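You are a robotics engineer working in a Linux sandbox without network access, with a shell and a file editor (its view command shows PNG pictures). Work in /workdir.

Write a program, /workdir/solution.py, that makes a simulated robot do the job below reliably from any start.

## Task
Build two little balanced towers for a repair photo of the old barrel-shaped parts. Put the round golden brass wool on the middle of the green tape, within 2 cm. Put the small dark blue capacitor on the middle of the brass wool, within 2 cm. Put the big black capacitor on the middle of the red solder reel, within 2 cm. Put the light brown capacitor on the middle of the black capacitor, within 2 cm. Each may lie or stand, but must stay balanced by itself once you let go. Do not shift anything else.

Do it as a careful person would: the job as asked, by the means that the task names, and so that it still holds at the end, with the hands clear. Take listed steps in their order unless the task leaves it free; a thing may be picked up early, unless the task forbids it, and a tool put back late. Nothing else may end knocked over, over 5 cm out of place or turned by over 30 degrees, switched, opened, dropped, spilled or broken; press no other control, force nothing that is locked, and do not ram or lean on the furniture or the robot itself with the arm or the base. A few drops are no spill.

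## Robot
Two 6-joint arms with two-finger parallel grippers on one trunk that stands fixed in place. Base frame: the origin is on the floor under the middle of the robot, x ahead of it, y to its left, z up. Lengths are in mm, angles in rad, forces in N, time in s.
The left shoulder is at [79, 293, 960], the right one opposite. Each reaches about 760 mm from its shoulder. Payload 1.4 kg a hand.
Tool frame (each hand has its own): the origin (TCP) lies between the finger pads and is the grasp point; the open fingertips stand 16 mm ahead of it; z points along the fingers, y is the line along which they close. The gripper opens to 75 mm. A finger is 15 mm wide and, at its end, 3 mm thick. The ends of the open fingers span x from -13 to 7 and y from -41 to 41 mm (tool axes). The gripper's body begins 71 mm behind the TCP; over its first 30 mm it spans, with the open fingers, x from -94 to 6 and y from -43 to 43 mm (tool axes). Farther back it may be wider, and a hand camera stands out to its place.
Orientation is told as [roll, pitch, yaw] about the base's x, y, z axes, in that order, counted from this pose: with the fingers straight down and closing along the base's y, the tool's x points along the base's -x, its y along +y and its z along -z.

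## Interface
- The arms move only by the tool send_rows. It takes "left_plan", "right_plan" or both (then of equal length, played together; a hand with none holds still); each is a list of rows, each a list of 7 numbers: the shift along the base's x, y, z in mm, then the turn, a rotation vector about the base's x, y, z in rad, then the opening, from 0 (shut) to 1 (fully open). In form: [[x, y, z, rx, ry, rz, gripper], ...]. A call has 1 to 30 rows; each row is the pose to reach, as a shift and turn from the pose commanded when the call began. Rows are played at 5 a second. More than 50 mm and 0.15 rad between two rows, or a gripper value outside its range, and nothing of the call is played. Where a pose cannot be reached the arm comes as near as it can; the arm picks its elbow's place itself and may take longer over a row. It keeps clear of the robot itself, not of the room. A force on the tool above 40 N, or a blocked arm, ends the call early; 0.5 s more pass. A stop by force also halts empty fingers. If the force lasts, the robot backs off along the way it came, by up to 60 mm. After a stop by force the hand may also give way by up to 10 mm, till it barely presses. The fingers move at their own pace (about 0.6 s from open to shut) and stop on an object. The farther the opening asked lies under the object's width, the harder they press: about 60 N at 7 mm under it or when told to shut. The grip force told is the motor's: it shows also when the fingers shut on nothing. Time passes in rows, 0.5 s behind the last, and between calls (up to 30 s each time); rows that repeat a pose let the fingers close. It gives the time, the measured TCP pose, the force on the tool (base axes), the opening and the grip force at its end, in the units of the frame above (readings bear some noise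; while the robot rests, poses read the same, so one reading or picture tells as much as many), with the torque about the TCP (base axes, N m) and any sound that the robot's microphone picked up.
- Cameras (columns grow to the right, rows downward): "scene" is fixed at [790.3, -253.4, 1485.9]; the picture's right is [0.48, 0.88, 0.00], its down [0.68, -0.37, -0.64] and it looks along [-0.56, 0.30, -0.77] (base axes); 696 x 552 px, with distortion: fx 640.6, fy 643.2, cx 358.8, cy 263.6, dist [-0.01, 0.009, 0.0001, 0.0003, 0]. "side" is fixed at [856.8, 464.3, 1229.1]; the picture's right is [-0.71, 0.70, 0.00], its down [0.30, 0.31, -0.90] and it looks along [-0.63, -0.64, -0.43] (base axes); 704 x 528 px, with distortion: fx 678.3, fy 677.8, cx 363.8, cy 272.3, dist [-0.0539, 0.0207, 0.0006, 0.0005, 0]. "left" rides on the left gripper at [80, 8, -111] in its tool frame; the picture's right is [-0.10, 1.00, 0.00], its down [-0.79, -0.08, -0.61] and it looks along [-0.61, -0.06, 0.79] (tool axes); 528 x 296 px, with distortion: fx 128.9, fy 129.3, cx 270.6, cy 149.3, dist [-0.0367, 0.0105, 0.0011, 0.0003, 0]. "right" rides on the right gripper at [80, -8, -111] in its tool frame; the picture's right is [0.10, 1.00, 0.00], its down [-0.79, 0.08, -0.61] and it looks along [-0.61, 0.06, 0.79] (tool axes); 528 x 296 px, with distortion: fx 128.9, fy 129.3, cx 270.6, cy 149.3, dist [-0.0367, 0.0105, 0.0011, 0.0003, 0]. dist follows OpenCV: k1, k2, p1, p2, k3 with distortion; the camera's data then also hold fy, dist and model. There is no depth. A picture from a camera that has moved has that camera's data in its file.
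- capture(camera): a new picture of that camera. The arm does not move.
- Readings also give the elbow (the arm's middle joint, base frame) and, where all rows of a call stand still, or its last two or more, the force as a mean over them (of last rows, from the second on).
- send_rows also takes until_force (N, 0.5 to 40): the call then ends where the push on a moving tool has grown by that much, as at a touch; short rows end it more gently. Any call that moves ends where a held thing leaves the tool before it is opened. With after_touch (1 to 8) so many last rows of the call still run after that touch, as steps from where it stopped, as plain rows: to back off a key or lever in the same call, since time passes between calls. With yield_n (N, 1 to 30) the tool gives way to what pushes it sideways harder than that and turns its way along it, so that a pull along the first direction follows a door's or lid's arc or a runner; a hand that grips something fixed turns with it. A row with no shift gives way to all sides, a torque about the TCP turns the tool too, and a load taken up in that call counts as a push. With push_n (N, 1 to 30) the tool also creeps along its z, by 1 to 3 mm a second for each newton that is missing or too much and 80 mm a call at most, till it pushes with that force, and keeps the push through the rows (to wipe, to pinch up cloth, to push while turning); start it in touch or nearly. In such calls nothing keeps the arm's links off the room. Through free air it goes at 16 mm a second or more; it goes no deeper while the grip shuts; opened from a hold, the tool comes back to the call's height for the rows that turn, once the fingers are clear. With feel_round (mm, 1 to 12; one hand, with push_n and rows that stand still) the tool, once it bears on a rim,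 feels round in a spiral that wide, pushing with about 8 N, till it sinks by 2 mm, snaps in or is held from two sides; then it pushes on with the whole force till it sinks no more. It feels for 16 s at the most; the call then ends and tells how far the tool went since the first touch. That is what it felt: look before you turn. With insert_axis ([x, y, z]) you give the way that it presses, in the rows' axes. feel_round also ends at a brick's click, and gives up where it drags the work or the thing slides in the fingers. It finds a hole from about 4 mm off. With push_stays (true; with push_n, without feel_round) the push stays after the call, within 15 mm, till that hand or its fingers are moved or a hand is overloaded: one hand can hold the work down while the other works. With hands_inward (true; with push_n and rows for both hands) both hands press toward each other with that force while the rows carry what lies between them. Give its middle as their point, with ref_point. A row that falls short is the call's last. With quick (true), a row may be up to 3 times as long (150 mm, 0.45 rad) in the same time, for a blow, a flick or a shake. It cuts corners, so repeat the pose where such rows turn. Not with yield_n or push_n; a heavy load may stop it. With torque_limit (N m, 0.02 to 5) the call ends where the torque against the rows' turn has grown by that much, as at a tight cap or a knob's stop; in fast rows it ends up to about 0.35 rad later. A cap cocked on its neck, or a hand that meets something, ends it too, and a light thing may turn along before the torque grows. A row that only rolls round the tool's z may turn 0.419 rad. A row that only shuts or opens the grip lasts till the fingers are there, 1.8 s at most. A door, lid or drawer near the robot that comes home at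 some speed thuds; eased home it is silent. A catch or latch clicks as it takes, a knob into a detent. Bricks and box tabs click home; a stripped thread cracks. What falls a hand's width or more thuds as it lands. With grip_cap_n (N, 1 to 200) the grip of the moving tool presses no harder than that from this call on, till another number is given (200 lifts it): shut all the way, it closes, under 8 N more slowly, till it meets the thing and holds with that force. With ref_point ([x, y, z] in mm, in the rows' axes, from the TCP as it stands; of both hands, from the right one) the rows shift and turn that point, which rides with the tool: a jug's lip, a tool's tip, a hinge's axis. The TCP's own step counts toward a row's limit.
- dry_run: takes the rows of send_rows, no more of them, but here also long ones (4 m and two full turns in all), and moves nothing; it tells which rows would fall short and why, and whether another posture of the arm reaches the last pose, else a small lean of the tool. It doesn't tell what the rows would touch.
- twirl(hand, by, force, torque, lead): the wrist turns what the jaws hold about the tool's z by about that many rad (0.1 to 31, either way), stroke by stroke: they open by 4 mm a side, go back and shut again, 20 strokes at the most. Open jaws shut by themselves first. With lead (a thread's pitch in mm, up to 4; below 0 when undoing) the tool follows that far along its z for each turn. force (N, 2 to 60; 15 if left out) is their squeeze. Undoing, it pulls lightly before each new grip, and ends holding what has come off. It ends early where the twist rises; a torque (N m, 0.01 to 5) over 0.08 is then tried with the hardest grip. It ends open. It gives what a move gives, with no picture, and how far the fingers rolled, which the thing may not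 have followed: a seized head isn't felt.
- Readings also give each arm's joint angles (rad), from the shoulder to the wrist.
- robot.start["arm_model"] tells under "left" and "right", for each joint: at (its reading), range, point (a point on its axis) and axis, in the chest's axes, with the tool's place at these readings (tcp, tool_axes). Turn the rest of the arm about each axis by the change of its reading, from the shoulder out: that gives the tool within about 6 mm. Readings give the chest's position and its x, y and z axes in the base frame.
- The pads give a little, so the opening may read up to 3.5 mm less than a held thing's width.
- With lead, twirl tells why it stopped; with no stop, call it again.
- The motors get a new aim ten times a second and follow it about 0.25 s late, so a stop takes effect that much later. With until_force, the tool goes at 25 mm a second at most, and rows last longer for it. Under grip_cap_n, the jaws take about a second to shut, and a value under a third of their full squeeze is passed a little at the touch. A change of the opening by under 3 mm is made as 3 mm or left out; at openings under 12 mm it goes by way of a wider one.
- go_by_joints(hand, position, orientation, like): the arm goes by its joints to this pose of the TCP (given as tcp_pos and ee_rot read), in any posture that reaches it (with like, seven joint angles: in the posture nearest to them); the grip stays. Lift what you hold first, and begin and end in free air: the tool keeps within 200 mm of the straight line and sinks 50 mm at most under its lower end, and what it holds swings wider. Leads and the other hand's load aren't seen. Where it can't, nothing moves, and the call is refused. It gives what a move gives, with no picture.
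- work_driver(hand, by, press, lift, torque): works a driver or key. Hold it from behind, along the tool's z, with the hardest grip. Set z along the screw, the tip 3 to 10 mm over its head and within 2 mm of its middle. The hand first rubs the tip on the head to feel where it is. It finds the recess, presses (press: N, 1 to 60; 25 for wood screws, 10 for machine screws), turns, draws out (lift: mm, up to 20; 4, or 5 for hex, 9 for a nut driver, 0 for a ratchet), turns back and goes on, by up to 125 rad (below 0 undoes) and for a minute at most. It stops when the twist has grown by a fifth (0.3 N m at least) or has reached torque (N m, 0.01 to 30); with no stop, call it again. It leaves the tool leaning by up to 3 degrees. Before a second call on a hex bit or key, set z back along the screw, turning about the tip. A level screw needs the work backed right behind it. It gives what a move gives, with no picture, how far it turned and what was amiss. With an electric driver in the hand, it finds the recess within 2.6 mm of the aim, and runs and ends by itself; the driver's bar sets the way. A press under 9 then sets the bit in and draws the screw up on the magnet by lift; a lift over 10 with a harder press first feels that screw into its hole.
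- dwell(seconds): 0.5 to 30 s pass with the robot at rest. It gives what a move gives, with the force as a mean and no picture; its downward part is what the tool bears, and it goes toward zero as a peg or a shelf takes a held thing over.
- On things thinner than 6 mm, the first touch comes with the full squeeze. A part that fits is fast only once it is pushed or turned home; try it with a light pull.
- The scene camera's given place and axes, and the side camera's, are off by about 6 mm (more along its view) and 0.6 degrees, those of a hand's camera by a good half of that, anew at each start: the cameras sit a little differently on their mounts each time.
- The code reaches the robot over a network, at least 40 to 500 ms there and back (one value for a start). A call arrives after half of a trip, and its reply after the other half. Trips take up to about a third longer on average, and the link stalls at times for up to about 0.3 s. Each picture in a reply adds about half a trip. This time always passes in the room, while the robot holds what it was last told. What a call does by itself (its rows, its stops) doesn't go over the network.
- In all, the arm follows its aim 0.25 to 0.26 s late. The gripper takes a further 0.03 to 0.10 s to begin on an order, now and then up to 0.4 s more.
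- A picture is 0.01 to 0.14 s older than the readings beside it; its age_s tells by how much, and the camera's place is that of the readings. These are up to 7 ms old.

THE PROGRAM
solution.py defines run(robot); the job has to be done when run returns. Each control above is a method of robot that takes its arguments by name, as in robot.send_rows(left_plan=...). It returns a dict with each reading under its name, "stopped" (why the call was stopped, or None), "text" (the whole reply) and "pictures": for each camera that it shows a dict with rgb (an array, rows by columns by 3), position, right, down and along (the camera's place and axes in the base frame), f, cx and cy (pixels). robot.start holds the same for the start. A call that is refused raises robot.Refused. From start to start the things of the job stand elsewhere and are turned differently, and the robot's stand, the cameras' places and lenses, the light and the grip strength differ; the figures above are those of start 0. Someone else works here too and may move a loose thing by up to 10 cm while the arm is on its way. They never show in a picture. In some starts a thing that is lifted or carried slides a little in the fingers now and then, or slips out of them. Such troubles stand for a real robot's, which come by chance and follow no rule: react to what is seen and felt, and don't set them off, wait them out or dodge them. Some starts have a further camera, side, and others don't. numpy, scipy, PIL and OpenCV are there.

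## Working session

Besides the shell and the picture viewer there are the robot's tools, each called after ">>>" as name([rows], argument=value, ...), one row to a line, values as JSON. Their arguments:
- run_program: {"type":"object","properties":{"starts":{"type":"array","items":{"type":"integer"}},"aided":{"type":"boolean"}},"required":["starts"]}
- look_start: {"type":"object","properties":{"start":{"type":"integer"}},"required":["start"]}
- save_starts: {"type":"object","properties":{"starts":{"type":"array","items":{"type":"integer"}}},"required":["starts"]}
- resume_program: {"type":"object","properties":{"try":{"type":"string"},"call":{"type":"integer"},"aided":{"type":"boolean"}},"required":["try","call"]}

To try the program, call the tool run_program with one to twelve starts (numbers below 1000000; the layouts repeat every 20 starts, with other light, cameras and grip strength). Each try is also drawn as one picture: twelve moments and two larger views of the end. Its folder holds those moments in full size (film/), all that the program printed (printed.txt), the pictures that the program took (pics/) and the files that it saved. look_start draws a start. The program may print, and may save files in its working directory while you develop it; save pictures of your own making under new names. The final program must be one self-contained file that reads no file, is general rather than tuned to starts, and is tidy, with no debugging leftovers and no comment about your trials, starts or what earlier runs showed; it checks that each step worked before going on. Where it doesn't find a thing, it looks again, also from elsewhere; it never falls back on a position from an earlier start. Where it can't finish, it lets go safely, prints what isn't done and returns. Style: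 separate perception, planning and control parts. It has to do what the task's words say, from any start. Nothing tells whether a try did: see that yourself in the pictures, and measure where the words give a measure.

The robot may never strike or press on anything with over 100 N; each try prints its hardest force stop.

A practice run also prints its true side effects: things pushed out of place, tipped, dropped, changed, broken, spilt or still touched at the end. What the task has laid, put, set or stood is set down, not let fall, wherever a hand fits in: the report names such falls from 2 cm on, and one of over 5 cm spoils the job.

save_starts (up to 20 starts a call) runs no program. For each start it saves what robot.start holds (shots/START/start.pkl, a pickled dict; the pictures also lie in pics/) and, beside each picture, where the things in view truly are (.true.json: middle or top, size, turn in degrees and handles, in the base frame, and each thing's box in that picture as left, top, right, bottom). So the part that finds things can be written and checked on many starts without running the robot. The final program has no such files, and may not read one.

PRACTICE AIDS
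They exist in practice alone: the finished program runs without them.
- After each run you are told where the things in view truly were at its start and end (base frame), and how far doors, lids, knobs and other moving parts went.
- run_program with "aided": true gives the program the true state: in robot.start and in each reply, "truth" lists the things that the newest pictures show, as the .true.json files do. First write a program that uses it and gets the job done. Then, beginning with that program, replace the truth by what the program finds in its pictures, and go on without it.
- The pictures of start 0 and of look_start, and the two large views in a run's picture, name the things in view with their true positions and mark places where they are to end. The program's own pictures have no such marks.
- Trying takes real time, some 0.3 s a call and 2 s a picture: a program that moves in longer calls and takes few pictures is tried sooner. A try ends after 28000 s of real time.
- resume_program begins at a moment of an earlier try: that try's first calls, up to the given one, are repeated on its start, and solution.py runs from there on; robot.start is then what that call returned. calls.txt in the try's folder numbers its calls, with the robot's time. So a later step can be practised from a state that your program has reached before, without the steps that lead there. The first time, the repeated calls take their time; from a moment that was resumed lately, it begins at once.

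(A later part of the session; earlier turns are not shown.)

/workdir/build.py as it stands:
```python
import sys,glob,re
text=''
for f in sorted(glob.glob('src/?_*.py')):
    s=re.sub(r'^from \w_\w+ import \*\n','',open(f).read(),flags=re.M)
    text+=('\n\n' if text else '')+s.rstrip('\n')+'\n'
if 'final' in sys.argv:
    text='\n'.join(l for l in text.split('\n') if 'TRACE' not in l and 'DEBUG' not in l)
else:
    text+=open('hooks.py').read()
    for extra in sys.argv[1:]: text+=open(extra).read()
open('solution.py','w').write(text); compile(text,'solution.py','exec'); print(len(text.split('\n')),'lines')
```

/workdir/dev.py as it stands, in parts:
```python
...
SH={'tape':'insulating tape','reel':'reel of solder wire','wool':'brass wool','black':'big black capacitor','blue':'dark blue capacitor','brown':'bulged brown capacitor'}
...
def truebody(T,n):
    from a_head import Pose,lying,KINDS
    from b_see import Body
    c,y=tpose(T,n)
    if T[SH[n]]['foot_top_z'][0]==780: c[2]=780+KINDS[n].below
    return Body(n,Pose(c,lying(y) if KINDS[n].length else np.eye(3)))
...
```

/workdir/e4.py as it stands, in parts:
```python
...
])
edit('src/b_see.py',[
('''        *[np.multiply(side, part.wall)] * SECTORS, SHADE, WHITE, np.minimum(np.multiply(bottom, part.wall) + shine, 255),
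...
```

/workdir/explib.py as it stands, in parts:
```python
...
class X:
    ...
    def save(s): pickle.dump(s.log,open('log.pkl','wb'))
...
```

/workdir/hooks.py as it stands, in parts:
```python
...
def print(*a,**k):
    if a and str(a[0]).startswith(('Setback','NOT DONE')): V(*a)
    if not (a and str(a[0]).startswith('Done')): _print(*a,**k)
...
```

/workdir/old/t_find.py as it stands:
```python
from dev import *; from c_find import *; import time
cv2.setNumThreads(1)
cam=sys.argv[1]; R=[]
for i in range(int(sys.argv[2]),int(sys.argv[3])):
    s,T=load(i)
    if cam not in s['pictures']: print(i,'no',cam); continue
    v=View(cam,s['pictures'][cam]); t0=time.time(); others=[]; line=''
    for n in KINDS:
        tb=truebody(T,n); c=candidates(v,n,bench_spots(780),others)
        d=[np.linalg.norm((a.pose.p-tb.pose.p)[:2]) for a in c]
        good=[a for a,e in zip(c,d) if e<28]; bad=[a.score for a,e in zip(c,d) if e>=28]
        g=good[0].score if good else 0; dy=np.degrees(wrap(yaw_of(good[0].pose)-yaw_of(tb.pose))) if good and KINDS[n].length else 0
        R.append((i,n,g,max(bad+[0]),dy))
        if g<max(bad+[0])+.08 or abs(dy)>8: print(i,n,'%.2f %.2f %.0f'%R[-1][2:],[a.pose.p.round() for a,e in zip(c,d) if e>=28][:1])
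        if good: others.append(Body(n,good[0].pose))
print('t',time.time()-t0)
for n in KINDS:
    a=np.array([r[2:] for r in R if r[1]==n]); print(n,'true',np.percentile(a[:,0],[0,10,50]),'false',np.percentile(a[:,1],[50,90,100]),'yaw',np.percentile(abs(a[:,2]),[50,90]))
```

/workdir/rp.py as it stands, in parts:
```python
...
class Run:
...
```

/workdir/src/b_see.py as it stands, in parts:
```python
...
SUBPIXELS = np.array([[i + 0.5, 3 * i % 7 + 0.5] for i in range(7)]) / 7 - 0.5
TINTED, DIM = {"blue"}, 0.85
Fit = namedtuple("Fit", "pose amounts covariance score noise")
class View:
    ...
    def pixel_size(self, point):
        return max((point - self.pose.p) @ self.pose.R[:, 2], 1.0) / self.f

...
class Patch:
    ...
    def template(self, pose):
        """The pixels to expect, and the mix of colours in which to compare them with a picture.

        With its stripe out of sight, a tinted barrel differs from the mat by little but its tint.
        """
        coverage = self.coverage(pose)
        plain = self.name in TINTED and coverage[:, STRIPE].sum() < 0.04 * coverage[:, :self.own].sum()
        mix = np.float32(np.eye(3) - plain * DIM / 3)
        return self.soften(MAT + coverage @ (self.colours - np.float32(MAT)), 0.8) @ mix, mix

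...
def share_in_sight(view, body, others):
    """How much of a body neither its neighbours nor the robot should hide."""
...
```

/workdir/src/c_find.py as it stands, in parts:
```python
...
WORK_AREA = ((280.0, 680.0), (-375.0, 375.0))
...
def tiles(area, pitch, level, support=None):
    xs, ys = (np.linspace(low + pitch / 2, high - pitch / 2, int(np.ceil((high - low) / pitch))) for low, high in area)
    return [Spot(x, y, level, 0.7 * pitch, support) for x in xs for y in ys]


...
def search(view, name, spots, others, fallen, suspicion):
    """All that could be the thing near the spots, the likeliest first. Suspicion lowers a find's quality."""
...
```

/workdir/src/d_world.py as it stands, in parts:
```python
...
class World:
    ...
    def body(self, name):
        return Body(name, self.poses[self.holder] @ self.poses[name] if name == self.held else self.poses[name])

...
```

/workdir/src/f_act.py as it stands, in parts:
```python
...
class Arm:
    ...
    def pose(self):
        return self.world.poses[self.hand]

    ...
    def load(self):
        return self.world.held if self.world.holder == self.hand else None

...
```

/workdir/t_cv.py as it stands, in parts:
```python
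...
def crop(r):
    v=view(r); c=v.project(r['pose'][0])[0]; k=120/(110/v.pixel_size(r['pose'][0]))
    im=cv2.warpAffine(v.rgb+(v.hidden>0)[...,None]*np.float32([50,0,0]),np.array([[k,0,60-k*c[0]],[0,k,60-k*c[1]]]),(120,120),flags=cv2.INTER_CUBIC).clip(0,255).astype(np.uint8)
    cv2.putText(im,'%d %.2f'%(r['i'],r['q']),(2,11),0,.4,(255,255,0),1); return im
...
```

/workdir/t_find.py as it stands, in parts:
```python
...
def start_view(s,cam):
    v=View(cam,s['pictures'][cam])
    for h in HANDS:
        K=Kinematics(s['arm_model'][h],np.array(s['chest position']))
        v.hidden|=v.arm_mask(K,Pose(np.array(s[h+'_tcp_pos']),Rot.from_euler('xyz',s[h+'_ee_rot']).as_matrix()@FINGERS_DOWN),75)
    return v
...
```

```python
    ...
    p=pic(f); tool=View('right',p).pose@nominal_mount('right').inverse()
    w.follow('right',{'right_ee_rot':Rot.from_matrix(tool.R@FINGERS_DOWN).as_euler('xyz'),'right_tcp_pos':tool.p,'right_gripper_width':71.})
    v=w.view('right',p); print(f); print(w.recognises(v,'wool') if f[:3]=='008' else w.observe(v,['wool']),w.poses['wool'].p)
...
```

```bash
cd /workdir && sleep 5; pgrep -f t_wsc; python3 - <<'E'
import pickle,numpy as np
O=pickle.load(open('f1.pkl','rb'))+pickle.load(open('f2.pkl','rb'))
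print(len(O),len({o[0] for o in O}))
import collections
G=collections.defaultdict(list)
for o in O:
    if 0<=o[8]<14: G[o[2],o[3],o[4]].append(o)
for k,v in sorted(G.items(),key=str):
    a=np.array([(o[5],o[6]) for o in v]); print('hand,support,wanted',k,len(v),'old',np.percentile(a[:,0],[0,5,50]).round(2),'new',np.percentile(a[:,1],[0,5,50]).round(2))
print([ (o[0][5:],o[1],o[2],o[3],round(float(o[5]),2),round(float(o[6]),2)) for o in O if 0<=o[8]<14 and o[6]<.45 and o[5]>o[6]][:30])
print('wrong place',[ (o[0][5:],o[1],round(float(o[5]),2),round(float(o[6]),2),round(o[8])) for o in O if o[8]>=14][:30])
E
```

```text
10232
10234
330 15
hand,support,wanted (False, 'tape', True) 51 old [0.36 0.58 0.7 ] new [0.4  0.75 0.87]
hand,support,wanted (False, None, False) 18 old [0.79 0.8  0.83] new [0.87 0.87 0.9 ]
hand,support,wanted (False, None, True) 17 old [0.77 0.78 0.82] new [0.8  0.82 0.9 ]
hand,support,wanted (True, 'tape', False) 136 old [0.25 0.44 0.62] new [0.51 0.72 0.87]
hand,support,wanted (True, 'tape', True) 30 old [0.42 0.43 0.52] new [0.73 0.75 0.87]
hand,support,wanted (True, None, False) 7 old [0.02 0.15 0.63] new [0.01 0.26 0.86]
hand,support,wanted (True, None, True) 54 old [0.57 0.61 0.72] new [0.76 0.83 0.88]
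[('014_start16', 7, True, None, 0.02, 0.01)]
wrong place [('030_start41', 7, -0.0, 0.0, 68), ('030_start41', 7, -0.0, 0.0, 68), ('030_start44', 7, 0.1, -0.0, 56), ('030_start44', 7, 0.49, 0.04, 56), ('030_start45', 7, 0.01, -0.0, 37), ('030_start45', 7, 0.78, 0.91, 37), ('030_start46', 7, 0.52, 0.04, 65), ('030_start46', 7, 0.53, 0.04, 65), ('030_start46', 9, 0.45, 0.05, 92), ('030_start46', 11, -0.0, 0.0, 91), ('030_start46', 11, 0.51, 0.05, 91), ('030_start46', 15, 0.0, 0.04, 91), ('030_start46', 15, 0.0, 0.05, 91), ('014_start16', 0, 0.8, 0.86, 15), ('014_start16', 5, 0.8, 0.86, 15), ('014_start16', 7, -0.0, -0.0, 65), ('014_start16', 7, -0.0, -0.0, 65)]
```

```bash
cd /workdir && pkill -f t_wsc; export OMP_NUM_THREADS=1 OPENBLAS_NUM_THREADS=1; cat > t_wfind.py <<'E'
from dev import *; import c_find,b_see; from c_find import *; import time
from t_find import start_view
cv2.setNumThreads(1); c_find.ENOUGH=2
tint=sys.argv[1]=='1'; b_see.TINTED.discard('wool')
if tint: b_see.TINTED.add('wool')
for cam in('scene','side'):
    R=[]
    for i in range(60):
        s,T=load(i)
        if cam not in s['pictures']: continue
        v=start_view(s,cam); tb=truebody(T,'wool')
        spots=[p for p in tiles(WORK_AREA,125,780) if v.pixel_size(np.array(p[:3]))<23/4]
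        c=search(v,'wool',spots,[],False,lambda b:0)
        d=[np.linalg.norm((a.body.pose.p-tb.pose.p)[:2]) for a in c]
        R.append((i,max([a.quality for a,e in zip(c,d) if e<32],default=0),max([a.quality for a,e in zip(c,d) if e>=32],default=0),share_in_sight(v,tb,[])))
    R=np.array(R); print(cam,'tint',tint,len(R),'true',np.percentile(R[:,1],[0,5,25,50]).round(2),'false',np.percentile(R[:,2],[50,90,100]).round(2),'bad',R[R[:,1]-R[:,2]<.25].round(2).tolist(),flush=True)
E
(timeout 570 python3 t_wfind.py 0 > o1.txt 2>&1 &); timeout 570 python3 t_wfind.py 1 > o2.txt 2>&1; sleep 8; cat o1.txt o2.txt
```

```text
scene tint False 60 true [0.37 0.59 0.69 0.73] false [0.02 0.05 0.15] bad []
scene tint True 60 true [0.45 0.7  0.8  0.86] false [0.01 0.03 0.17] bad []
side tint True 60 true [0.2  0.44 0.69 0.77] false [0.01 0.04 0.32] bad [[40.0, 0.2, 0.0, 1.0]]
```

```bash
cd /workdir && pkill -f t_wfind; python3 - <<'E'
def sub(f,a,b):
    s=open(f).read(); assert s.count(a)==1,(f,a,s.count(a)); open(f,'w').write(s.replace(a,b))
sub('src/b_see.py','TINTED, DIM = {"blue"}, 0.85','TINTED, DIM = {"wool", "blue"}, 0.85')
sub('src/b_see.py','With its stripe out of sight, a tinted barrel differs from the mat by little but its tint.','With no white stripe in sight, a dark thing differs from a shadow by little but its tint.')
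E
cat x_slip.py; python3 build.py x_slip.py
```

```text
# fault injection: every thing slips once while carried
SLIPPED=set(); INJ={}
_send=Spy.send_rows
def _slip_send(s,**kw):
    h='left' if 'left_plan' in kw else 'right'; rows=kw[h+'_plan']; n=INJ.get('load')
    if n and n not in SLIPPED and len(rows)>=3 and np.hypot(*rows[-1][:2])>25:
        SLIPPED.add(n); rng=np.random.default_rng(int(abs(s.start['left_tcp_pos'][0])*10)+len(SLIPPED))
        k=int(rng.integers(2,len(rows)+1)); rows=[list(r) for r in rows[:k]]
        for r in rows[max(k-3,0):]: r[6]=min(1,(2*KINDS[n].radius+8)/75)
        s.r.send_rows(**{h+'_plan':rows})
        r=dict(_send(s,**{h+'_plan':[[0]*7]*3})); r['stopped']='slip'; P('INJECT slip',n,np.array(r[h+'_tcp_pos']),'call',len(LOG)); return r
    return _send(s,**kw)
Spy.send_rows=_slip_send
spy(Arm,'follow',before=lambda s,p:INJ.update(load=s.load),after=lambda s,r,p:INJ.clear())
spy(Job,'clear_up',before=lambda s:INJ.clear())
spy(Job,'survey',after=lambda s,r:P('  after survey',{n:(s.world.supports.get(n),s.world.knows(n),str(tc(n)),TRUTH[SH[n]]['tilt'],'err %.0f'%np.linalg.norm(s.world.poses[n].p-tc(n))) for n in KINDS if n in s.world.poses and tc(n) is not None and (not s.world.knows(n) or np.linalg.norm(s.world.poses[n].p-tc(n))>14)}) if not all(map(s.world.knows,KINDS)) or any(tc(n) is not None and np.linalg.norm(s.world.poses[n].p-tc(n))>16 for n in KINDS) else 0)
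1775 lines
```

>>> run_program(starts=[21,23,27,36], aided=true)

```text
start 21: the program ran to its end; ended at 500 s after 227 calls; force stops 0; side effects: none; picture: runs/037_start21/film.png
truly, at the start (base frame, mm): brass wool middle [512.0, -114.0, 794.0], turned -55.0 degrees; insulating tape middle [478.0, 3.0, 789.0], turned 26.0 degrees; dark blue capacitor middle [315.0, -26.0, 788.0], turned -61.0 degrees; big black capacitor middle [326.0, 73.0, 791.0], turned 178.0 degrees; reel of solder wire middle [418.0, 121.0, 794.0], turned 56.0 degrees; bulged brown capacitor middle [334.0, -127.0, 789.0], turned 95.0 degrees; pliers middle [597.0, 211.0, 788.0], turned -106.0 degrees; green penlight cell middle [590.0, 30.0, 787.0], turned -66.0 degrees; white penlight cell middle [598.0, -32.0, 787.0], turned -138.0 degrees; cement resistor middle [600.0, -320.0, 784.0], turned -20.0 degrees
truly, at the end (base frame, mm): brass wool middle [478.0, 3.0, 813.0], turned -42.0 degrees; insulating tape middle [478.0, 3.0, 789.0], turned 26.0 degrees; dark blue capacitor middle [477.0, 4.0, 836.0], turned -41.0 degrees; big black capacitor middle [418.0, 110.0, 819.0], turned 150.0 degrees; reel of solder wire middle [418.0, 121.0, 794.0], turned 56.0 degrees; bulged brown capacitor middle [413.0, 113.0, 839.0], turned 150.0 degrees; dusting brush middle [587.0, 440.0, 788.0], turned -89.0 degrees; sponge middle [560.0, 640.0, 796.0]; cement resistor middle [600.0, -320.0, 784.0], turned -20.0 degrees; pliers middle [597.0, 211.0, 788.0], turned -106.0 degrees
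truly, parts that move: desk fan speed dial turns from 0 (shut) to 120 (open) degrees: 0 at the start, 0 to 0 on the way, 0 at the end; desk fan vanes turns from 0 (shut) to 180 (open) degrees: 0 at the start, 0 to 0 on the way, 0 at the end
INJECT slip wool [499.9 -71.  877.6] call 21
   let go wool  held [-3.6 -0.   9.3] call 21
Setback: the brass wool slipped out of the fingers.
  after survey {'reel': (None, True, '[418.3 108.1 794. ]', 0, 'err 17'), 'black': (None, True, '[324.   73.1 791. ]', 0, 'err 16'), 'blue': (None, True, '[315.8 -27.5 788. ]', 0, 'err 15')}
INJECT slip blue [458.2   0.1 895.6] call 73
   let go blue  held [-4.1  0.  13.6] call 73
Setback: the dark blue capacitor slipped out of the fingers.
   recover blue scene True [425.2  -7.9 789.6] None roll -0 true [426.3 -16.1 788. ]
INJECT slip black [397.8 101.3 862.5] call 128
   let go black  held [-2.1  0.   7.2] call 128
Setback: the big black capacitor slipped out of the fingers.
   recover black scene True [354.8  86.  792.1] None roll 0 true [353.   82.4 791. ]
INJECT slip brown [371.2 -56.3 855.1] call 182
   let go brown  held [ 0.  -0.   9.6] call 182
Setback: the light brown capacitor slipped out of the fingers.
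   recover brown scene True [ 344.8 -106.3  790.1] None roll 0 true [ 345. -108.  789.]

start 23: the program ran to its end; ended at 571 s after 247 calls; force stops 0; side effects: none; picture: runs/037_start23/film.png
truly, at the start (base frame, mm): brass wool middle [476.0, -113.0, 794.0], turned -115.0 degrees; insulating tape middle [506.0, -23.0, 789.0], turned -44.0 degrees; dark blue capacitor middle [453.0, 177.0, 788.0], turned 31.0 degrees; big black capacitor middle [405.0, 46.0, 791.0], turned -5.0 degrees; reel of solder wire middle [558.0, 155.0, 794.0], turned 83.0 degrees; bulged brown capacitor middle [397.0, 117.0, 789.0], turned 59.0 degrees; green penlight cell middle [640.0, 130.0, 787.0], turned -66.0 degrees; pliers middle [647.0, 311.0, 788.0], turned -106.0 degrees; test socket switch middle [370.0, -700.0, 690.0], turned to 12.0 degrees (shut -12.0, open 12.0); white penlight cell middle [648.0, 68.0, 787.0], turned -138.0 degrees; spare cord plug middle [525.0, -704.0, 787.0], turned -90.0 degrees; brass spring middle [407.0, -802.0, 805.0], turned 118.0 degrees; rosin stick middle [436.0, -799.0, 808.0], turned -92.0 degrees; black parts tin middle [442.0, -801.0, 791.0], turned -90.0 degrees
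truly, at the end (base frame, mm): brass wool middle [509.0, -24.0, 813.0], turned -131.0 degrees; insulating tape middle [506.0, -23.0, 789.0], turned -44.0 degrees; dark blue capacitor middle [509.0, -23.0, 836.0], turned -41.0 degrees; big black capacitor middle [587.0, 91.0, 819.0], turned -20.0 degrees; reel of solder wire middle [579.0, 102.0, 794.0], turned 87.0 degrees; bulged brown capacitor middle [589.0, 91.0, 839.0], turned -21.0 degrees; spare cord plug middle [525.0, -704.0, 787.0], turned -90.0 degrees; brass spring middle [407.0, -802.0, 805.0], turned 118.0 degrees; rosin stick middle [436.0, -799.0, 808.0], turned -92.0 degrees; pliers middle [647.0, 311.0, 788.0], turned -106.0 degrees
truly, parts that move: test socket switch turns from -12 (shut) to 12 (open) degrees: 12 at the start, 12 to 12 on the way, 12 at the end; soldering station switch turns from -12 (shut) to 12 (open) degrees: -12 at the start, -12 to -12 on the way, -12 at the end; flux remover spray trigger turns from 0 (shut) to 20 (open) degrees: -0 at the start, -0 to -0 on the way, -0 at the end; desk fan speed dial turns from 0 (shut) to 120 (open) degrees: 0 at the start, 0 to 0 on the way, 0 at the end; desk fan vanes turns from 0 (shut) to 180 (open) degrees: 0 at the start, 0 to 0 on the way, 0 at the end
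INJECT slip wool [493.7 -30.4 873.6] call 23
   let go wool  held [-3.2  0.   8.4] call 23
Setback: the brass wool slipped out of the fingers.
   recover wool scene True [492.1 -78.3 791.3] None roll 178 true [493.  -82.  791.7]
INJECT slip blue [485.7  91.3 865.2] call 78
   let go blue  held [-2.1 -0.  11.8] call 78
Setback: the dark blue capacitor slipped out of the fingers.
   recover blue scene True [474.  139.3 788.6] None roll 0 true [477.6 140.4 788. ]
INJECT slip black [510.5 101.2 865.8] call 136
   let go black  held [-1.7 -0.   7.1] call 136
Setback: the big black capacitor slipped out of the fingers.
   recover reel scene True [582.3  91.1 795.9] None roll -128 true [585.9  91.1 794. ]
   recover black scene True [466.4  71.7 792.9] None roll -0 true [470.   72.6 791. ]
INJECT slip brown [555.9  89.8 892.1] call 196
   let go brown  held [-1.7  0.  11.2] call 196
Setback: the light brown capacitor slipped out of the fingers.
   recover brown scene True [523.2  76.3 791.4] None roll 0 true [527.  78. 789.]

start 27: the program ran to its end; ended at 1020 s after 291 calls; force stops 0; side effects: solder reel was pushed out of place; picture: runs/037_start27/film.png
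truly, at the start (base frame, mm): brass wool middle [444.0, -186.0, 794.0], turned -20.0 degrees; insulating tape middle [539.0, -57.0, 789.0], turned -84.0 degrees; dark blue capacitor middle [567.0, -129.0, 788.0], turned -99.0 degrees; big black capacitor middle [504.0, 24.0, 791.0], turned 106.0 degrees; reel of solder wire middle [582.0, 58.0, 794.0], turned -2.0 degrees; bulged brown capacitor middle [448.0, -114.0, 789.0], turned -62.0 degrees
truly, at the end (base frame, mm): brass wool middle [547.0, -62.0, 813.0], turned -12.0 degrees; insulating tape middle [544.0, -64.0, 789.0], turned -84.0 degrees; dark blue capacitor middle [545.0, -64.0, 836.0], turned -150.0 degrees; big black capacitor middle [572.0, 143.0, 819.0], turned 158.0 degrees; reel of solder wire middle [566.0, 154.0, 794.0], turned -4.0 degrees; bulged brown capacitor middle [574.0, 144.0, 839.0], turned -24.0 degrees
truly, parts that move: desk fan speed dial turns from 0 (shut) to 120 (open) degrees: 0 at the start, 0 to 0 on the way, 0 at the end; soldering station switch turns from -12 (shut) to 12 (open) degrees: -12 at the start, -12 to -12 on the way, -12 at the end; temperature dial turns from -120 (shut) to 120 (open) degrees: -120 at the start, -120 to -120 on the way, -120 at the end; flux remover spray trigger turns from 0 (shut) to 20 (open) degrees: -0 at the start, -0 to -0 on the way, -0 at the end; desk fan vanes turns from 0 (shut) to 180 (open) degrees: 0 at the start, 0 to 0 on the way, 0 at the end
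INJECT slip wool [528.6 -58.8 889.4] call 21
   let go wool  held [-3.1 -0.  13.6] call 21
Setback: the brass wool slipped out of the fingers.
   recover wool scene True [ 519.3 -104.9  794.5] None roll 125 true [ 516.  -116.   791.7]
INJECT slip blue [546.  -95.2 885.9] call 88
   let go blue  held [-0.3  0.  12. ] call 88
Setback: the dark blue capacitor slipped out of the fingers.
   recover blue scene True [ 561.  -101.8  791.9] None roll -0 true [ 560.3 -115.5  788. ]
INJECT slip black [549.3  47.3 872.2] call 147
   let go black  held [-3.   0.   8.5] call 147
Setback: the big black capacitor slipped out of the fingers.
   recover reel scene True [555.9 158.7 798.2] None roll -31 true [555.  147.3 794. ]
   recover black scene True [479.6  39.  795.2] None roll 0 true [479.1  29.  791. ]
Setback: the big black capacitor does not lie as it did.
   recover black scene False
   recover black side True [477.8  36.3 795.1] None roll 90 true [479.1  29.  791. ]
   recover black left False
Setback: the big black capacitor does not show where it was.
   recover reel scene False
   recover black scene False
INJECT slip brown [511.3  -5.5 861.9] call 225
   let go brown  held [-0.7  0.  11. ] call 225
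Setback: the light brown capacitor slipped out of the fingers.
   recover brown scene True [480.6 -48.7 792.5] None roll -45 true [484. -56. 789.]
Setback: the big black capacitor does not lie as it did.
   recover reel scene False
   recover black scene False
   recover black side False
   recover black scene False
   recover black side True [612.6 237.7 794.4] None roll -90 true [569.1 143.7 819. ]
  after survey {'black': (None, True, '[569.1 143.7 819. ]', 90, 'err 106')}
Setback: the big black capacitor does not lie as it did.
   recover reel scene False
   recover black scene False
   recover reel side True [552.5 150.9 797.1] None roll 5 true [555.  147.3 794. ]
   recover black side True [566.4 142.1 822.1] reel roll 0 true [569.1 143.7 819. ]
Setback: the big black capacitor does not lie as it did.
   recover reel scene False
   recover black scene False
   recover black side True [564.  142.3 821.9] reel roll 90 true [569.1 143.7 819. ]
NOT DONE: the big black capacitor on the middle of the red reel.

start 36: the program ran to its end; ended at 497 s after 224 calls; force stops 0; side effects: none; picture: runs/037_start36/film.png
truly, at the start (base frame, mm): brass wool middle [498.0, 4.0, 794.0], turned 55.0 degrees; insulating tape middle [491.0, -100.0, 789.0], turned 12.0 degrees; dark blue capacitor middle [333.0, 68.0, 788.0], turned -88.0 degrees; big black capacitor middle [348.0, 153.0, 791.0], turned 96.0 degrees; reel of solder wire middle [437.0, 210.0, 794.0], turned 85.0 degrees; bulged brown capacitor middle [466.0, 73.0, 789.0], turned -55.0 degrees; green penlight cell middle [590.0, 130.0, 787.0], turned -66.0 degrees; pliers middle [597.0, 311.0, 788.0], turned -106.0 degrees; white penlight cell middle [598.0, 68.0, 787.0],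 turned -138.0 degrees; spare cord plug middle [475.0, -704.0, 787.0], turned -90.0 degrees; flux brush middle [685.0, 300.0, 788.0], turned -77.0 degrees; cement resistor middle [600.0, -220.0, 784.0], turned -20.0 degrees; cross screwdriver middle [675.0, 85.0, 795.0], turned -107.0 degrees; brass spring middle [357.0, -802.0, 805.0], turned 118.0 degrees; soldering iron cord middle [663.0, -371.0, 786.0]; rosin stick middle [386.0, -799.0, 808.0], turned -92.0 degrees
truly, at the end (base frame, mm): brass wool middle [492.0, -101.0, 813.0], turned 22.0 degrees; insulating tape middle [491.0, -100.0, 789.0], turned 12.0 degrees; dark blue capacitor middle [493.0, -102.0, 836.0], turned -160.0 degrees; big black capacitor middle [441.0, 200.0, 819.0], turned 170.0 degrees; reel of solder wire middle [437.0, 210.0, 794.0], turned 85.0 degrees; bulged brown capacitor middle [440.0, 201.0, 839.0], turned -9.0 degrees; dusting brush middle [587.0, 540.0, 788.0], turned -89.0 degrees; spare cord plug middle [475.0, -704.0, 787.0], turned -90.0 degrees; pliers middle [597.0, 311.0, 788.0], turned -106.0 degrees; brass spring middle [357.0, -802.0, 805.0], turned 118.0 degrees; rosin stick middle [386.0, -799.0, 808.0], turned -92.0 degrees; black parts tin middle [392.0, -801.0, 791.0], turned -90.0 degrees
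truly, parts that move: desk fan speed dial turns from 0 (shut) to 120 (open) degrees: 0 at the start, 0 to 0 on the way, 0 at the end; soldering station switch turns from -12 (shut) to 12 (open) degrees: -12 at the start, -12 to -12 on the way, -12 at the end; flux remover spray trigger turns from 0 (shut) to 20 (open) degrees: -0 at the start, -0 to -0 on the way, -0 at the end; desk fan vanes turns from 0 (shut) to 180 (open) degrees: 0 at the start, 0 to 0 on the way, 0 at the end
  after survey {'black': (None, True, '[347.8 155.  791. ]', 0, 'err 19'), 'blue': (None, True, '[333.1  66.3 788. ]', 0, 'err 14')}
INJECT slip wool [480.1 -87.3 870.9] call 20
   let go wool  held [-3.4  0.  12.6] call 20
Setback: the brass wool slipped out of the fingers.
   recover wool scene True [494.3 -38.  791.6] None roll -134 true [493.  -34.  791.7]
INJECT slip blue [470.  -82.5 881.7] call 73
   let go blue  held [-1.5 -0.  11.9] call 73
Setback: the dark blue capacitor slipped out of the fingers.
   recover blue scene True [441.5 -39.7 787.6] None roll -45 true [444.7 -45.1 788. ]
INJECT slip black [409.1 183.9 855.2] call 127
   let go black  held [-1.6 -0.   8.1] call 127
Setback: the big black capacitor slipped out of the fingers.
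   recover black scene True [388.1 168.7 790.2] None roll -0 true [387.7 169.5 791. ]
INJECT slip brown [449.2 150.  862.6] call 182
   let go brown  held [-1.6  0.  10.8] call 182
Setback: the light brown capacitor slipped out of the fingers.
   recover brown scene True [461.6 100.7 787.8] None roll -0 true [463. 100. 789.]
```

```bash
cd /workdir && python3 - <<'E'
from rp import *
R=Run('runs/037_start27'); last=None
for i,T in enumerate(R.T):
    cur={n:(tuple(T[SH[n]]['centre']),T[SH[n]]['yaw'],T[SH[n]]['tilt']) for n in('reel','tape') if SH[n] in T}
    if last and any(np.linalg.norm(np.subtract(cur[n][0],last[n][0]))>1.5 for n in cur):
        k,kw,r=R.L[i]; print(i,k,cur,r.get('left_tcp_pos'),r.get('right_tcp_pos'))
    last=cur
for i in range(138,152):
    k,kw,r=R.L[i]; t={x['name']:x for x in r.get('truth') or []}
    print(i,k,kw.get('camera',''),r.get('clock'),r.get('left_tcp_pos'),[(n,t[SH[n]]['centre']) for n in('reel','black') if SH[n] in t])
E
```

```text
59 send_rows {'reel': ((582.0, 58.0, 794.0), -2.0, 0), 'tape': ((544.0, -64.0, 790.0), -84.0, 0)} [271.5, 443.2, 998.9] [535.2, -48.8, 827.0]
146 send_rows {'reel': ((566.0, 154.0, 794.0), -4.0, 0), 'tape': ((544.0, -64.0, 789.0), -84.0, 0)} [549.3, 47.3, 872.2] [273.1, -449.9, 1015.1]
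138 send_rows  306.6 [503.9, 23.8, 801.6] [('reel', [582.0, 58.0, 794.0]), ('black', [504.0, 24.0, 791.0])]
139 send_rows  308.3 [503.5, 23.8, 798.0] [('reel', [582.0, 58.0, 794.0]), ('black', [504.0, 24.0, 791.0])]
140 send_rows  310.0 [503.2, 23.3, 797.8] [('reel', [582.0, 58.0, 794.0]), ('black', [504.0, 24.0, 791.0])]
141 send_rows  311.1 [503.3, 23.4, 798.0] [('reel', [582.0, 58.0, 794.0]), ('black', [504.0, 24.0, 791.0])]
142 send_rows  314.0 [502.1, 22.9, 797.9] [('reel', [582.0, 58.0, 794.0]), ('black', [502.0, 23.0, 791.0])]
143 capture left None None [('reel', [582.0, 58.0, 794.0]), ('black', [502.0, 23.0, 791.0])]
144 send_rows  316.5 [500.9, 24.0, 823.8] [('reel', [582.0, 58.0, 794.0]), ('black', [500.0, 25.0, 816.0])]
145 send_rows  317.7 [501.1, 24.4, 836.3] [('reel', [582.0, 58.0, 794.0]), ('black', [500.0, 25.0, 828.0])]
146 send_rows  323.4 [549.3, 47.3, 872.2] [('reel', [566.0, 154.0, 794.0]), ('black', [479.0, 27.0, 791.0])]
147 send_rows  325.9 [546.1, 43.0, 910.9] [('reel', [566.0, 154.0, 794.0]), ('black', [479.0, 27.0, 791.0])]
148 send_rows  328.5 [549.2, 46.0, 872.8] [('reel', [566.0, 154.0, 794.0]), ('black', [479.0, 27.0, 791.0])]
149 send_rows  332.7 [275.3, 433.6, 991.6] [('reel', [566.0, 154.0, 794.0]), ('black', [479.0, 27.0, 791.0])]
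150 capture scene None None [('reel', [566.0, 154.0, 794.0]), ('black', [479.0, 27.0, 791.0])]
151 send_rows  368.2 [479.3, 132.1, 878.2] [('reel', [566.0, 154.0, 794.0]), ('black', [479.0, 27.0, 791.0])]
```

View /workdir/runs/037_start27/film.png

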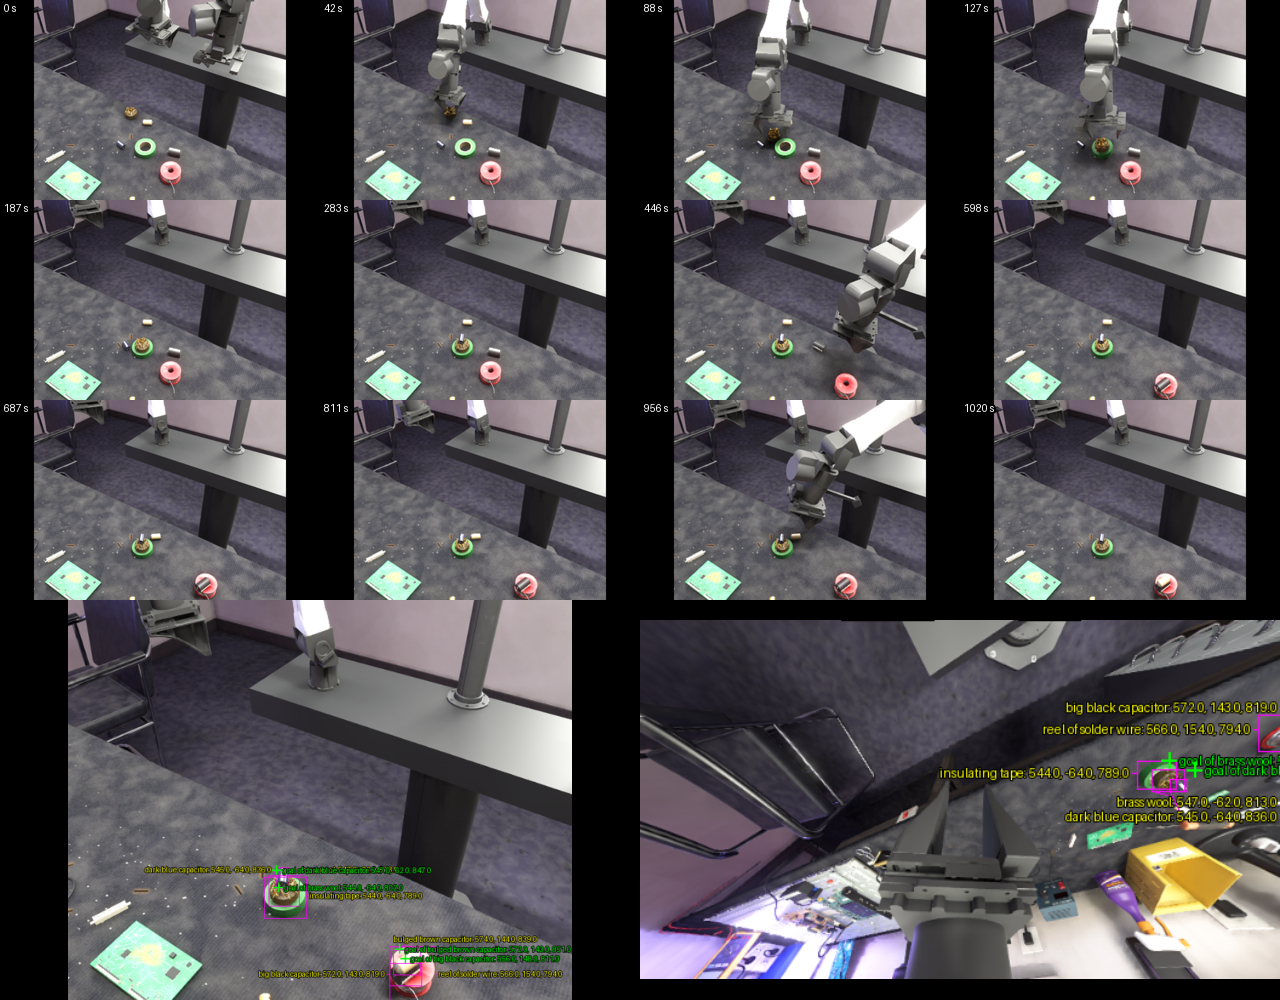

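```bash
cd /workdir && awk '/^#150 /,/^#215 /' runs/037_start27/verb.txt | grep -v -E "quality|asked|  (tape|wool|blue|brown) +sc" | cut -c1-200 | awk '/black sc/{n++; if(n>2) next} !/black sc/{n=0} {print}' | head -130
```

```text
#150 capture scene
      reel  sc 0.00 sur 12.9 nz  7.7 [ 1.1  3.9 46.6] [ 5.9 -7. ] sd [0.3 0.4 5.9]
      reel  sc 0.04 sur  9.8 nz  7.6 [ 9.1  2.3 52.8] [ 3.  -4.9] sd [0.4 0.5 9. ]
   search reel [(0.67, '[556.1 158.8 798.2]', None, '')]
      reel  sc 0.63 sur  0.3 nz 26.3 [-0.  -0.3  0.9] [-0.9  1.6] sd [0.1 0.1 1. ]
   recover reel scene True [555.9 158.7 798.2] None roll -31 true [555.  147.3 794. ]
   search black [(0.47, '[480.5  39.1 795.2]', None, ''), (0.23, '[464.5  35.6 795.2]', None, ''), (0.17, '[540.6   0.5 801. ]', None, 'END'), (0.15, '[471.3  37.4 795.2]', None, '')]
      black sc 0.55 sur  2.2 nz 20.4 [ 0.4 -0.7 -1.7] [ 0.5 -0.8  9.4] sd [0.2 0.2 5.2]
   recover black scene True [479.6  39.  795.2] None roll 0 true [479.1  29.  791. ]
   seen ['black', 'blue', 'brown', 'reel', 'tape', 'wool'] 
SURVEY {'tape': '[-0.8  9.5  4.4]', 'reel': '[ 0.9 11.4  4.2]', 'wool': '[-0.3  9.3  4.3]', 'brown': '[-1.  11.5  4.6]', 'black': '[ 0.5 10.   4.2]', 'blue': '[ 1.7 10.4  4.1]'} bench 784.2
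PLAN black reel ('left', 'cost 0.8 lean 20 head -93', 'reel') call 151
#151 l 20 [ 206.9 -302.  -115.9] [  -8.6  -18.4 -108.5] -> [479.3 132.1 878.2] F [-5.3, 3.2, -0.7] w 39.9 
#152 l 3 [ -1.2 -69.5 -16.7] [ -2.5  -0.1 -15.8] -> [479.   61.7 861.9] F [-3.9, 2.8, -0.2] w 39.9 
#153 capture left
      black sc 0.11 sur  4.5 nz  5.5 [ 1.6  3.9 22.1] [6.2 7.6 7.7] sd [0.8 1.1 9.6]
      black sc 0.11 sur  8.5 nz  5.5 [ 1.   5.1 27.3] [ 5.5 10.1 18.1] sd [ 0.7  1.  10.2]
Setback: the big black capacitor does not lie as it did.
#154 l 20 [-165.7  363.5  120.5] [ 13.5  17.9 109.7] -> [315.  423.2 979.2] F [6.6, 2.7, 2.7] w 39.9 
#155 l 3 [-43.8  18.2  17.4] [-1.2  2.5 16. ] -> [270.4 443.6 995.2] F [-0.4, -1.5, -0.2] w 39.9 
#156 capture scene
      reel  sc 0.63 sur  0.3 nz 26.1 [ 0.  -0.   0.9] [-1.   1.8] sd [0.1 0.1 1.1]
   search black [(0.19, '[532.4  10.6 800.9]', None, 'END'), (0.17, '[540.6   1.1 800.9]', None, 'END'), (0.15, '[565.1 106.1 800.9]', None, 'END'), (0.09, '[531.1  13.9 800.9]', None, 'END')]
   recover black scene False
   seen ['blue', 'brown', 'reel', 'tape', 'wool'] 
#157 capture side
      reel  sc 0.67 sur  2.4 nz 20.9 [ -2.1  -1.8 -15.5] [ 2.1 -2.5] sd [0.3 0.3 8.2]
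   search black [(0.45, '[477.8  36.6 795.1]', None, ''), (0.43, '[477.6  36.5 795.1]', None, ''), (0.23, '[484.6  34.5 795.1]', None, ''), (0.17, '[497.4  24.2 795.1]', None, '')]
      black sc 0.74 sur  0.7 nz  6.5 [ 0.2  0.1 18.9] [ 0.8  0.6 -4.7] sd [0.2 0.2 5.7]
   recover black side True [477.8  36.3 795.1] None roll 90 true [479.1  29.  791. ]
   seen ['black', 'brown', 'reel'] 
SURVEY {'tape': '[-0.6  9.1  4.2]', 'reel': '[ 0.3 11.2  4.1]', 'wool': '[-0.1  9.   4.1]', 'brown': '[-0.6 10.7  4.4]', 'black': '[-1.3  7.3  4.1]', 'blue': '[ 1.9 10.   4. ]'} bench 784.1
PLAN black reel ('left', 'cost 2.3 lean 20 head -92', 'reel') call 158
#158 l 20 [ 211.1 -311.2 -119. ] [  -7.   -19.8 -107.9] -> [479.1 134.1 880.2] F [-8.4, 3.0, -1.2] w 39.9 
#159 l 3 [ -2.8 -71.8 -17.2] [ -2.6  -0.4 -15.7] -> [476.7  61.3 864.8] F [-10.4, 6.7, -1.4] w 39.9 
#160 capture left
      black sc 0.46 sur 20.7 nz  4.4 [-12.4  -9.5 -15.7] [ 10.5 -24.4   0.3] sd [ 1.3  1.1 12.4]
      black sc 0.49 sur 15.7 nz  4.1 [-10.8 -11.1 -43.1] [ -7.7 -24.7  18.1] sd [ 1.1  1.1 11. ]
#161 l 4 [ -8.2 -10.6 -28.9] [ 2.4  0.3 -2.7] -> [469.2  49.6 837.9] F [-3.6, 2.6, 1.2] w 39.9 
#162 capture left
      black sc 0.39 sur  1.9 nz  3.6 [-0.8  0.9 -3. ] [5.7 2.7 4. ] sd [0.7 0.5 6.1]
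   seen ['black', 'brown'] err [ 3.7  2.  -3.2 -1.7  1.3  1.8] 
#163 l 3 [ -2.5  -6.8 -15.5] [ 0.4 -0.7 -1.2] -> [467.   42.1 823.1] F [0.2, 0.7, 2.2] w 39.9 
#164 capture left
      black sc 0.20 sur  5.0 nz  4.1 [-0.9 -0.9 20. ] [ 6.9 -1.9 -2.3] sd [0.6 0.5 6.6]
      black sc 0.16 sur 13.0 nz  3.1 [-1.9 13.4  2.1] [-11.2  -4.8 -11.4] sd [ 0.9  2.4 16.1]
   search black [(0.14, '[503.3  34.  801.2]', None, 'END'), (0.04, '[670.6  24.1 795.4]', None, ''), (0.02, '[405.7 113.  795.4]', None, ''), (0.01, '[572.4 -46.1 843.4]', 'wool', '')]
   recover black left False
   seen ['brown'] err [ 3.5  2.6 -2.8 -1.8  1.3  1.9] 
Setback: the big black capacitor does not show where it was.
#165 l 5 [ 3.4 -2.1 44.7] [-0.7 -1.2 -0. ] -> [467.6  42.2 852.5] F [1.0, -1.1, -3.0] w 39.9 
#166 l 5 [ 0.2 -0.1 31.4] [-0. -0. -0.] -> [467.7  41.5 883.4] F [-3.6, 1.8, -3.0] w 39.9 
#167 l 20 [-156.1  380.3  104.3] [ 12.9  15.4 111.4] -> [317.  420.3 994.6] F [2.5, 0.5, 0.4] w 39.9 
#168 l 3 [-44.6  19.4  15. ] [-1.   2.2 16.2] -> [ 271.2  438.4 1010.5] F [-0.2, -1.0, -0.5] w 39.9 
#169 capture scene
      reel  sc 0.63 sur  0.4 nz 26.2 [-0.  -0.   1.2] [-1.   1.9] sd [0.1 0.1 0.9]
      black sc 0.01 sur  2.5 nz  9.2 [ 3.9 -0.6 -5.8] [ 0.3 -2.5  6.3] sd [0.5 0.5 9.1]
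      black sc 0.61 sur  2.1 nz  9.6 [ 3.8 -3.8 24.2] [ 5.7 -6.1  0.4] sd [ 0.5  0.5 11.5]
   seen ['black', 'blue', 'brown', 'reel', 'tape', 'wool'] 
SURVEY {'tape': '[-1.   8.9  4.6]', 'reel': '[-0.1 10.9  4.4]', 'wool': '[-0.4  8.8  4.5]', 'brown': '[-0.9 10.5  4.8]', 'black': '[0.3 8.3 4.4]', 'blue': '[1.6 9.7 4.4]'} bench 784.4
PLAN black reel ('left', 'cost 3.0 lean 40 head -92', 'reel') call 170
#170 l 20 [ 208.3 -288.7 -141.9] [ -17.4  -39.3 -104.1] -> [474.8 153.7 872.8] F [-8.0, 0.7, 0.2] w 39.9 
#171 l 3 [  1.1 -67.2 -20.5] [ -5.3  -0.4 -15.6] -> [477.8  85.1 851.7] F [-1.0, -0.1, -0.1] w 39.9 
#172 capture left
      black sc 0.55 sur 18.6 nz  6.8 [18.  -7.4 28.4] [ 3.3  1.8 -0.4] sd [1.  0.6 9.9]
      black sc 0.55 sur 10.8 nz  6.8 [18.2 -7.2 24.9] [2.4 0.6 2.8] sd [ 0.9  0.6 10. ]
#173 l 5 [ 16.2 -15.5 -26.1] [ 0.3 -1.6 -5.2] -> [494.3  69.6 825.9] F [-6.0, 2.1, 0.7] w 39.9 
#174 capture left
      black sc 0.66 sur  8.3 nz  9.5 [ 1.2 -3.2 24.3] [3.9 4.5 4.8] sd [ 0.7  0.8 10.1]
   seen ['black', 'brown'] err [-0.8  9.8 10.9  0.8  3.5  3.1] 
#175 l 4 [ -2.8 -17.7 -25.9] [ 0.4 -0.9 -0.8] -> [491.9  50.2 802.5] F [-6.4, 1.9, 2.1] w 39.9 
#176 l 2 [3.4 1.2 1.4] [ 0.   0.2 -0. ] -> [494.8  50.3 803.8] F [-7.2, 1.9, 1.2] w 39.9 
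#177 capture left
      black sc 0.72 sur  2.6 nz  9.8 [1.3 0.6 8.3] [ 7.7 -2.   1.7] sd [0.5 0.7 8.1]
   seen ['black', 'brown'] err [-2.5 10.5 10.9  0.8  3.4  3.4] 
#178 l 3 [ -1.4 -17.5  -3.2] [-0.7 -0.4 -3.3] -> [494.4  35.7 801.1] F [-5.9, 1.5, 0.9] w 39.9 
#179 l 2 [-2.3  1.  -5.2] [0.1 0.3 0. ] -> [494.8  34.6 799.8] F [0.7, -0.5, 1.8] w 39.9 
#180 l 4 [ 0.   2.1 -4.4] [-0.  -0.   0.2] -> [494.3  35.8 795. ] F [0.6, -0.1, 1.8] w 39.9 
#181 l 4 [ 0.  0. -2.] [0. 0. 0.] -> [494.2  35.6 794.9] F [1.2, -0.3, 3.6] w 39.9 
#182 l 4 [ 0.  0. -2.] [0. 0. 0.] -> [494.3  35.7 794.7] F [-1.7, 0.7, 4.3] w 39.9 
#183 l 1 [0.  0.  5.2] [0. 0. 0.] -> [494.4  35.9 795.1] F [0.9, 0.4, 2.5] w 39.9 
   grasp off [ 0.5 -0.  -5.2] borne 0.4
#184 l 3 [0. 0. 0.] [0. 0. 0.] -> [493.5  36.  794.9] F [2.5, -0.6, 1.7] w 21.3 
#185 capture left
#186 l 5 [ 6.  -2.6 45.6] [-0.6 -1.5 -0. ] -> [494.   36.2 822.3] F [2.2, 0.2, -1.7] w 21.3 
#187 l 1 [ 0.  0. 12.] [0. 0. 0.] -> [494.   36.2 834.4] F [5.4, -1.7, -2.6] w 21.3 
#188 l 14 [ 34.2 120.9  16.6] [ 0.8 -0.2 77.4] -> [530.  153.5 855.2] F [6.0, -1.6, -1.9] w 21.3 
#189 capture left
      reel  sc 0.71 sur  3.6 nz 15.5 [ 0.8  6.1 -3.9] [-0.1 -1.8] sd [0.1 0.2 1.1]
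   seen ['blue', 'brown', 'reel', 'tape', 'wool'] err [-3.2 10.5  2.6 -3.2  2.6  2.1] held [ 2.   0.  13.6] est [-23.7  -3.9  23.3] true [-4.9 -3.5 27. ] tilt 89
#190 l 4 [ 26.1  -4.9 -11.2] [-0.9 -0.8  2.2] -> [553.4 148.6 851.6] F [-4.8, 1.1, 0.0] w 21.3 
#191 capture left
      reel  sc 0.70 sur  2.9 nz 17.1 [-0.9  0.2 -1.3] [-1.5 -3.6] sd [0.1 0.1 0.6]
   seen ['blue', 'brown', 'reel', 'tape', 'wool'] err [-1.8 11.3  2.1 -3.5  2.3  1.7] held [ 2.   0.  13.6] est [ 0.9  1.5 19.3] true [19.5  2.3 25. ] tilt 90
#192 l 2 [ -6.2  -3.1 -14.2] [ 0.4  0.9 -0.3] -> [552.  146.6 841.7] F [0.5, 0.4, 2.4] w 21.3 
#193 capture left
      reel  sc 0.65 sur 16.2 nz 21.0 [-1.9  0.2  0.5] [-2.4 -4.1] sd [0.1 0.1 0.7]
   seen ['blue', 'brown', 'tape', 'wool'] err [-0.6 11.7  2.  -3.5  2.2  2. ] held [ 2.   0.  13.6] est [ 0.9 -0.4  9.3] true [18.6  1.9 15. ] tilt 90
#194 l 4 [-1.3  0.5 -5.2] [ 0.1  0.2 -0. ] -> [550.6 146.9 836.9] F [1.0, 0.3, 1.4] w 21.3 
#195 l 4 [-1.4  0.5 -3.5] [0.1 0.2 0. ] -> [549.8 147.7 833.9] F [-0.8, -0.1, 1.3] w 21.3 
#196 l 4 [-0.7  0.2 -2.8] [0.  0.1 0. ] -> [548.3 148.1 829.5] F [1.0, -0.3, 1.0] w 21.3 
#197 l 4 [-1.1  0.4 -4.1] [0.1 0.3 0. ] -> [547.4 148.  827.4] F [-0.2, 0.0, 1.1] w 21.3 
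#198 l 4 [-1.6  0.5 -3.9] [0.1 0.2 0. ] -> [548.2 147.8 827. ] F [-0.9, -0.2, 2.0] w 21.3 
#199 l 1 [0.  0.  2.7] [0. 0. 0.] -> [548.2 147.7 827.1] F [-1.5, 1.5, 2.0] w 21.3 
#200 capture left
      reel  sc 0.56 sur  2.2 nz 22.0 [-1.1  0.4 -1.3] [-2.  -0.9] sd [0.2 0.2 0.8]
   seen ['brown', 'reel', 'tape', 'wool'] err [-0.2 13.   1.8 -3.8  1.9  1.8] held [ 2.   0.  13.6] est [-2.7  0.9 -5.5] true [15.4  1.8 -0. ] tilt 90
#201 l 3 [0. 0. 0.] [0. 0. 0.] -> [548.2 147.6 826.9] F [-1.2, 1.5, 1.8] w 39.5 
   let go black est [-2.7  0.8 -5.7] true [14.5  1.5  0. ] tilt 90 held [ 2.   0.  13.6] call 202
#202 l 5 [ 6.9 -2.3 53.9] [-0.6 -1.8 -0. ] -> [549.3 148.5 863. ] F [-1.8, -0.5, -2.9] w 39.5 
#203 capture left
      reel  sc 0.62 sur  3.7 nz 18.0 [0.8 0.6 0.5] [-3.2 -4.3] sd [0.2 0.2 1.1]
      black sc 0.16 sur 22.6 nz 14.1 [ 0.8 -7.7 14. ] [4.4 6.6 4.3] sd [0.4 0.5 1.3]
      black sc 0.16 sur 16.0 nz 13.9 [ 1.  -7.5 14.2] [3.8 6.  8. ] sd [0.4 0.5 1.3]
   laid black est [-3.   0.8 -0.1] true [14.5  1.5  0. ] tilt 90 roll 0 known False
#204 l 13 [-277.8  283.   135.6] [-5.1 40.5 51.9] -> [ 272.6  430.  1007.3] F [-0.7, -1.3, -3.4] w 39.5 
#205 capture scene
      reel  sc 0.40 sur  8.0 nz 47.7 [ 2.1 -3.3 14.7] [-2.8 -1.3] sd [0.2 0.3 4.9]
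      reel  sc 0.39 sur  2.1 nz 48.0 [ 1.8 -3.2 14.1] [-3.2 -2.8] sd [0.2 0.3 4.4]
      black sc 0.04 sur 27.3 nz 33.1 [-13.    2.9   3.8] [ 8.   9.4 17.3] sd [ 0.3  0.3 10.1]
      black sc 0.40 sur 11.1 nz 31.9 [-19.7  -0.1   1.4] [ 1.2 -2.1  5.1] sd [0.3 0.4 8.2]
   search reel [(0.25, '[552.4 156.4 797.7]', None, '')]
   recover reel scene False
   search black [(0.18, '[518.9 154.5 794.7]', None, ''), (0.17, '[525.1 136.7 794.7]', None, ''), (0.17, '[526.  127.9 794.7]', None, ''), (0.15, '[519.7 134.7 794.7]', None, '')]
   recover black scene False
   seen ['blue', 'brown', 'tape', 'wool'] 
#206 capture side
      reel  sc 0.56 sur  3.3 nz 21.7 [ -2.5   0.6 -19.4] [ 1.7 -1.8] sd [0.2 0.1 5.7]
      black sc 0.29 sur  3.9 nz 21.0 [ 3.4  1.6 17.5] [15.3 -3.3 -4.7] sd [1.6 2.  5. ]
      black sc 0.83 sur  7.4 nz 10.6 [ 15.3   2.2 -87.3] [  6.2   3.7 -15. ] sd [ 0.8  2.4 80.4]
```

```bash
cd /workdir && python3 - <<'E'
from rp import *
from PIL import Image
R=Run('runs/037_start27')
W=Image.new('RGB',(4*400,400))
for k,i in enumerate((153,172,177,185)):
    W.paste(Image.open(R.PF[i]).crop((200,60,340,200)).resize((400,400),Image.BICUBIC),(400*k,0))
W.save('v/m.png'); print(R.T[172][SH['black']])
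E
```

```text
{'name': 'big black capacitor', 'centre': [479.0, 27.0, 791.0], 'size': [37.0, 22.0, 22.0], 'yaw': 87.0, 'tilt': 90, 'foot_top_z': [780.0, 802.0]}
```

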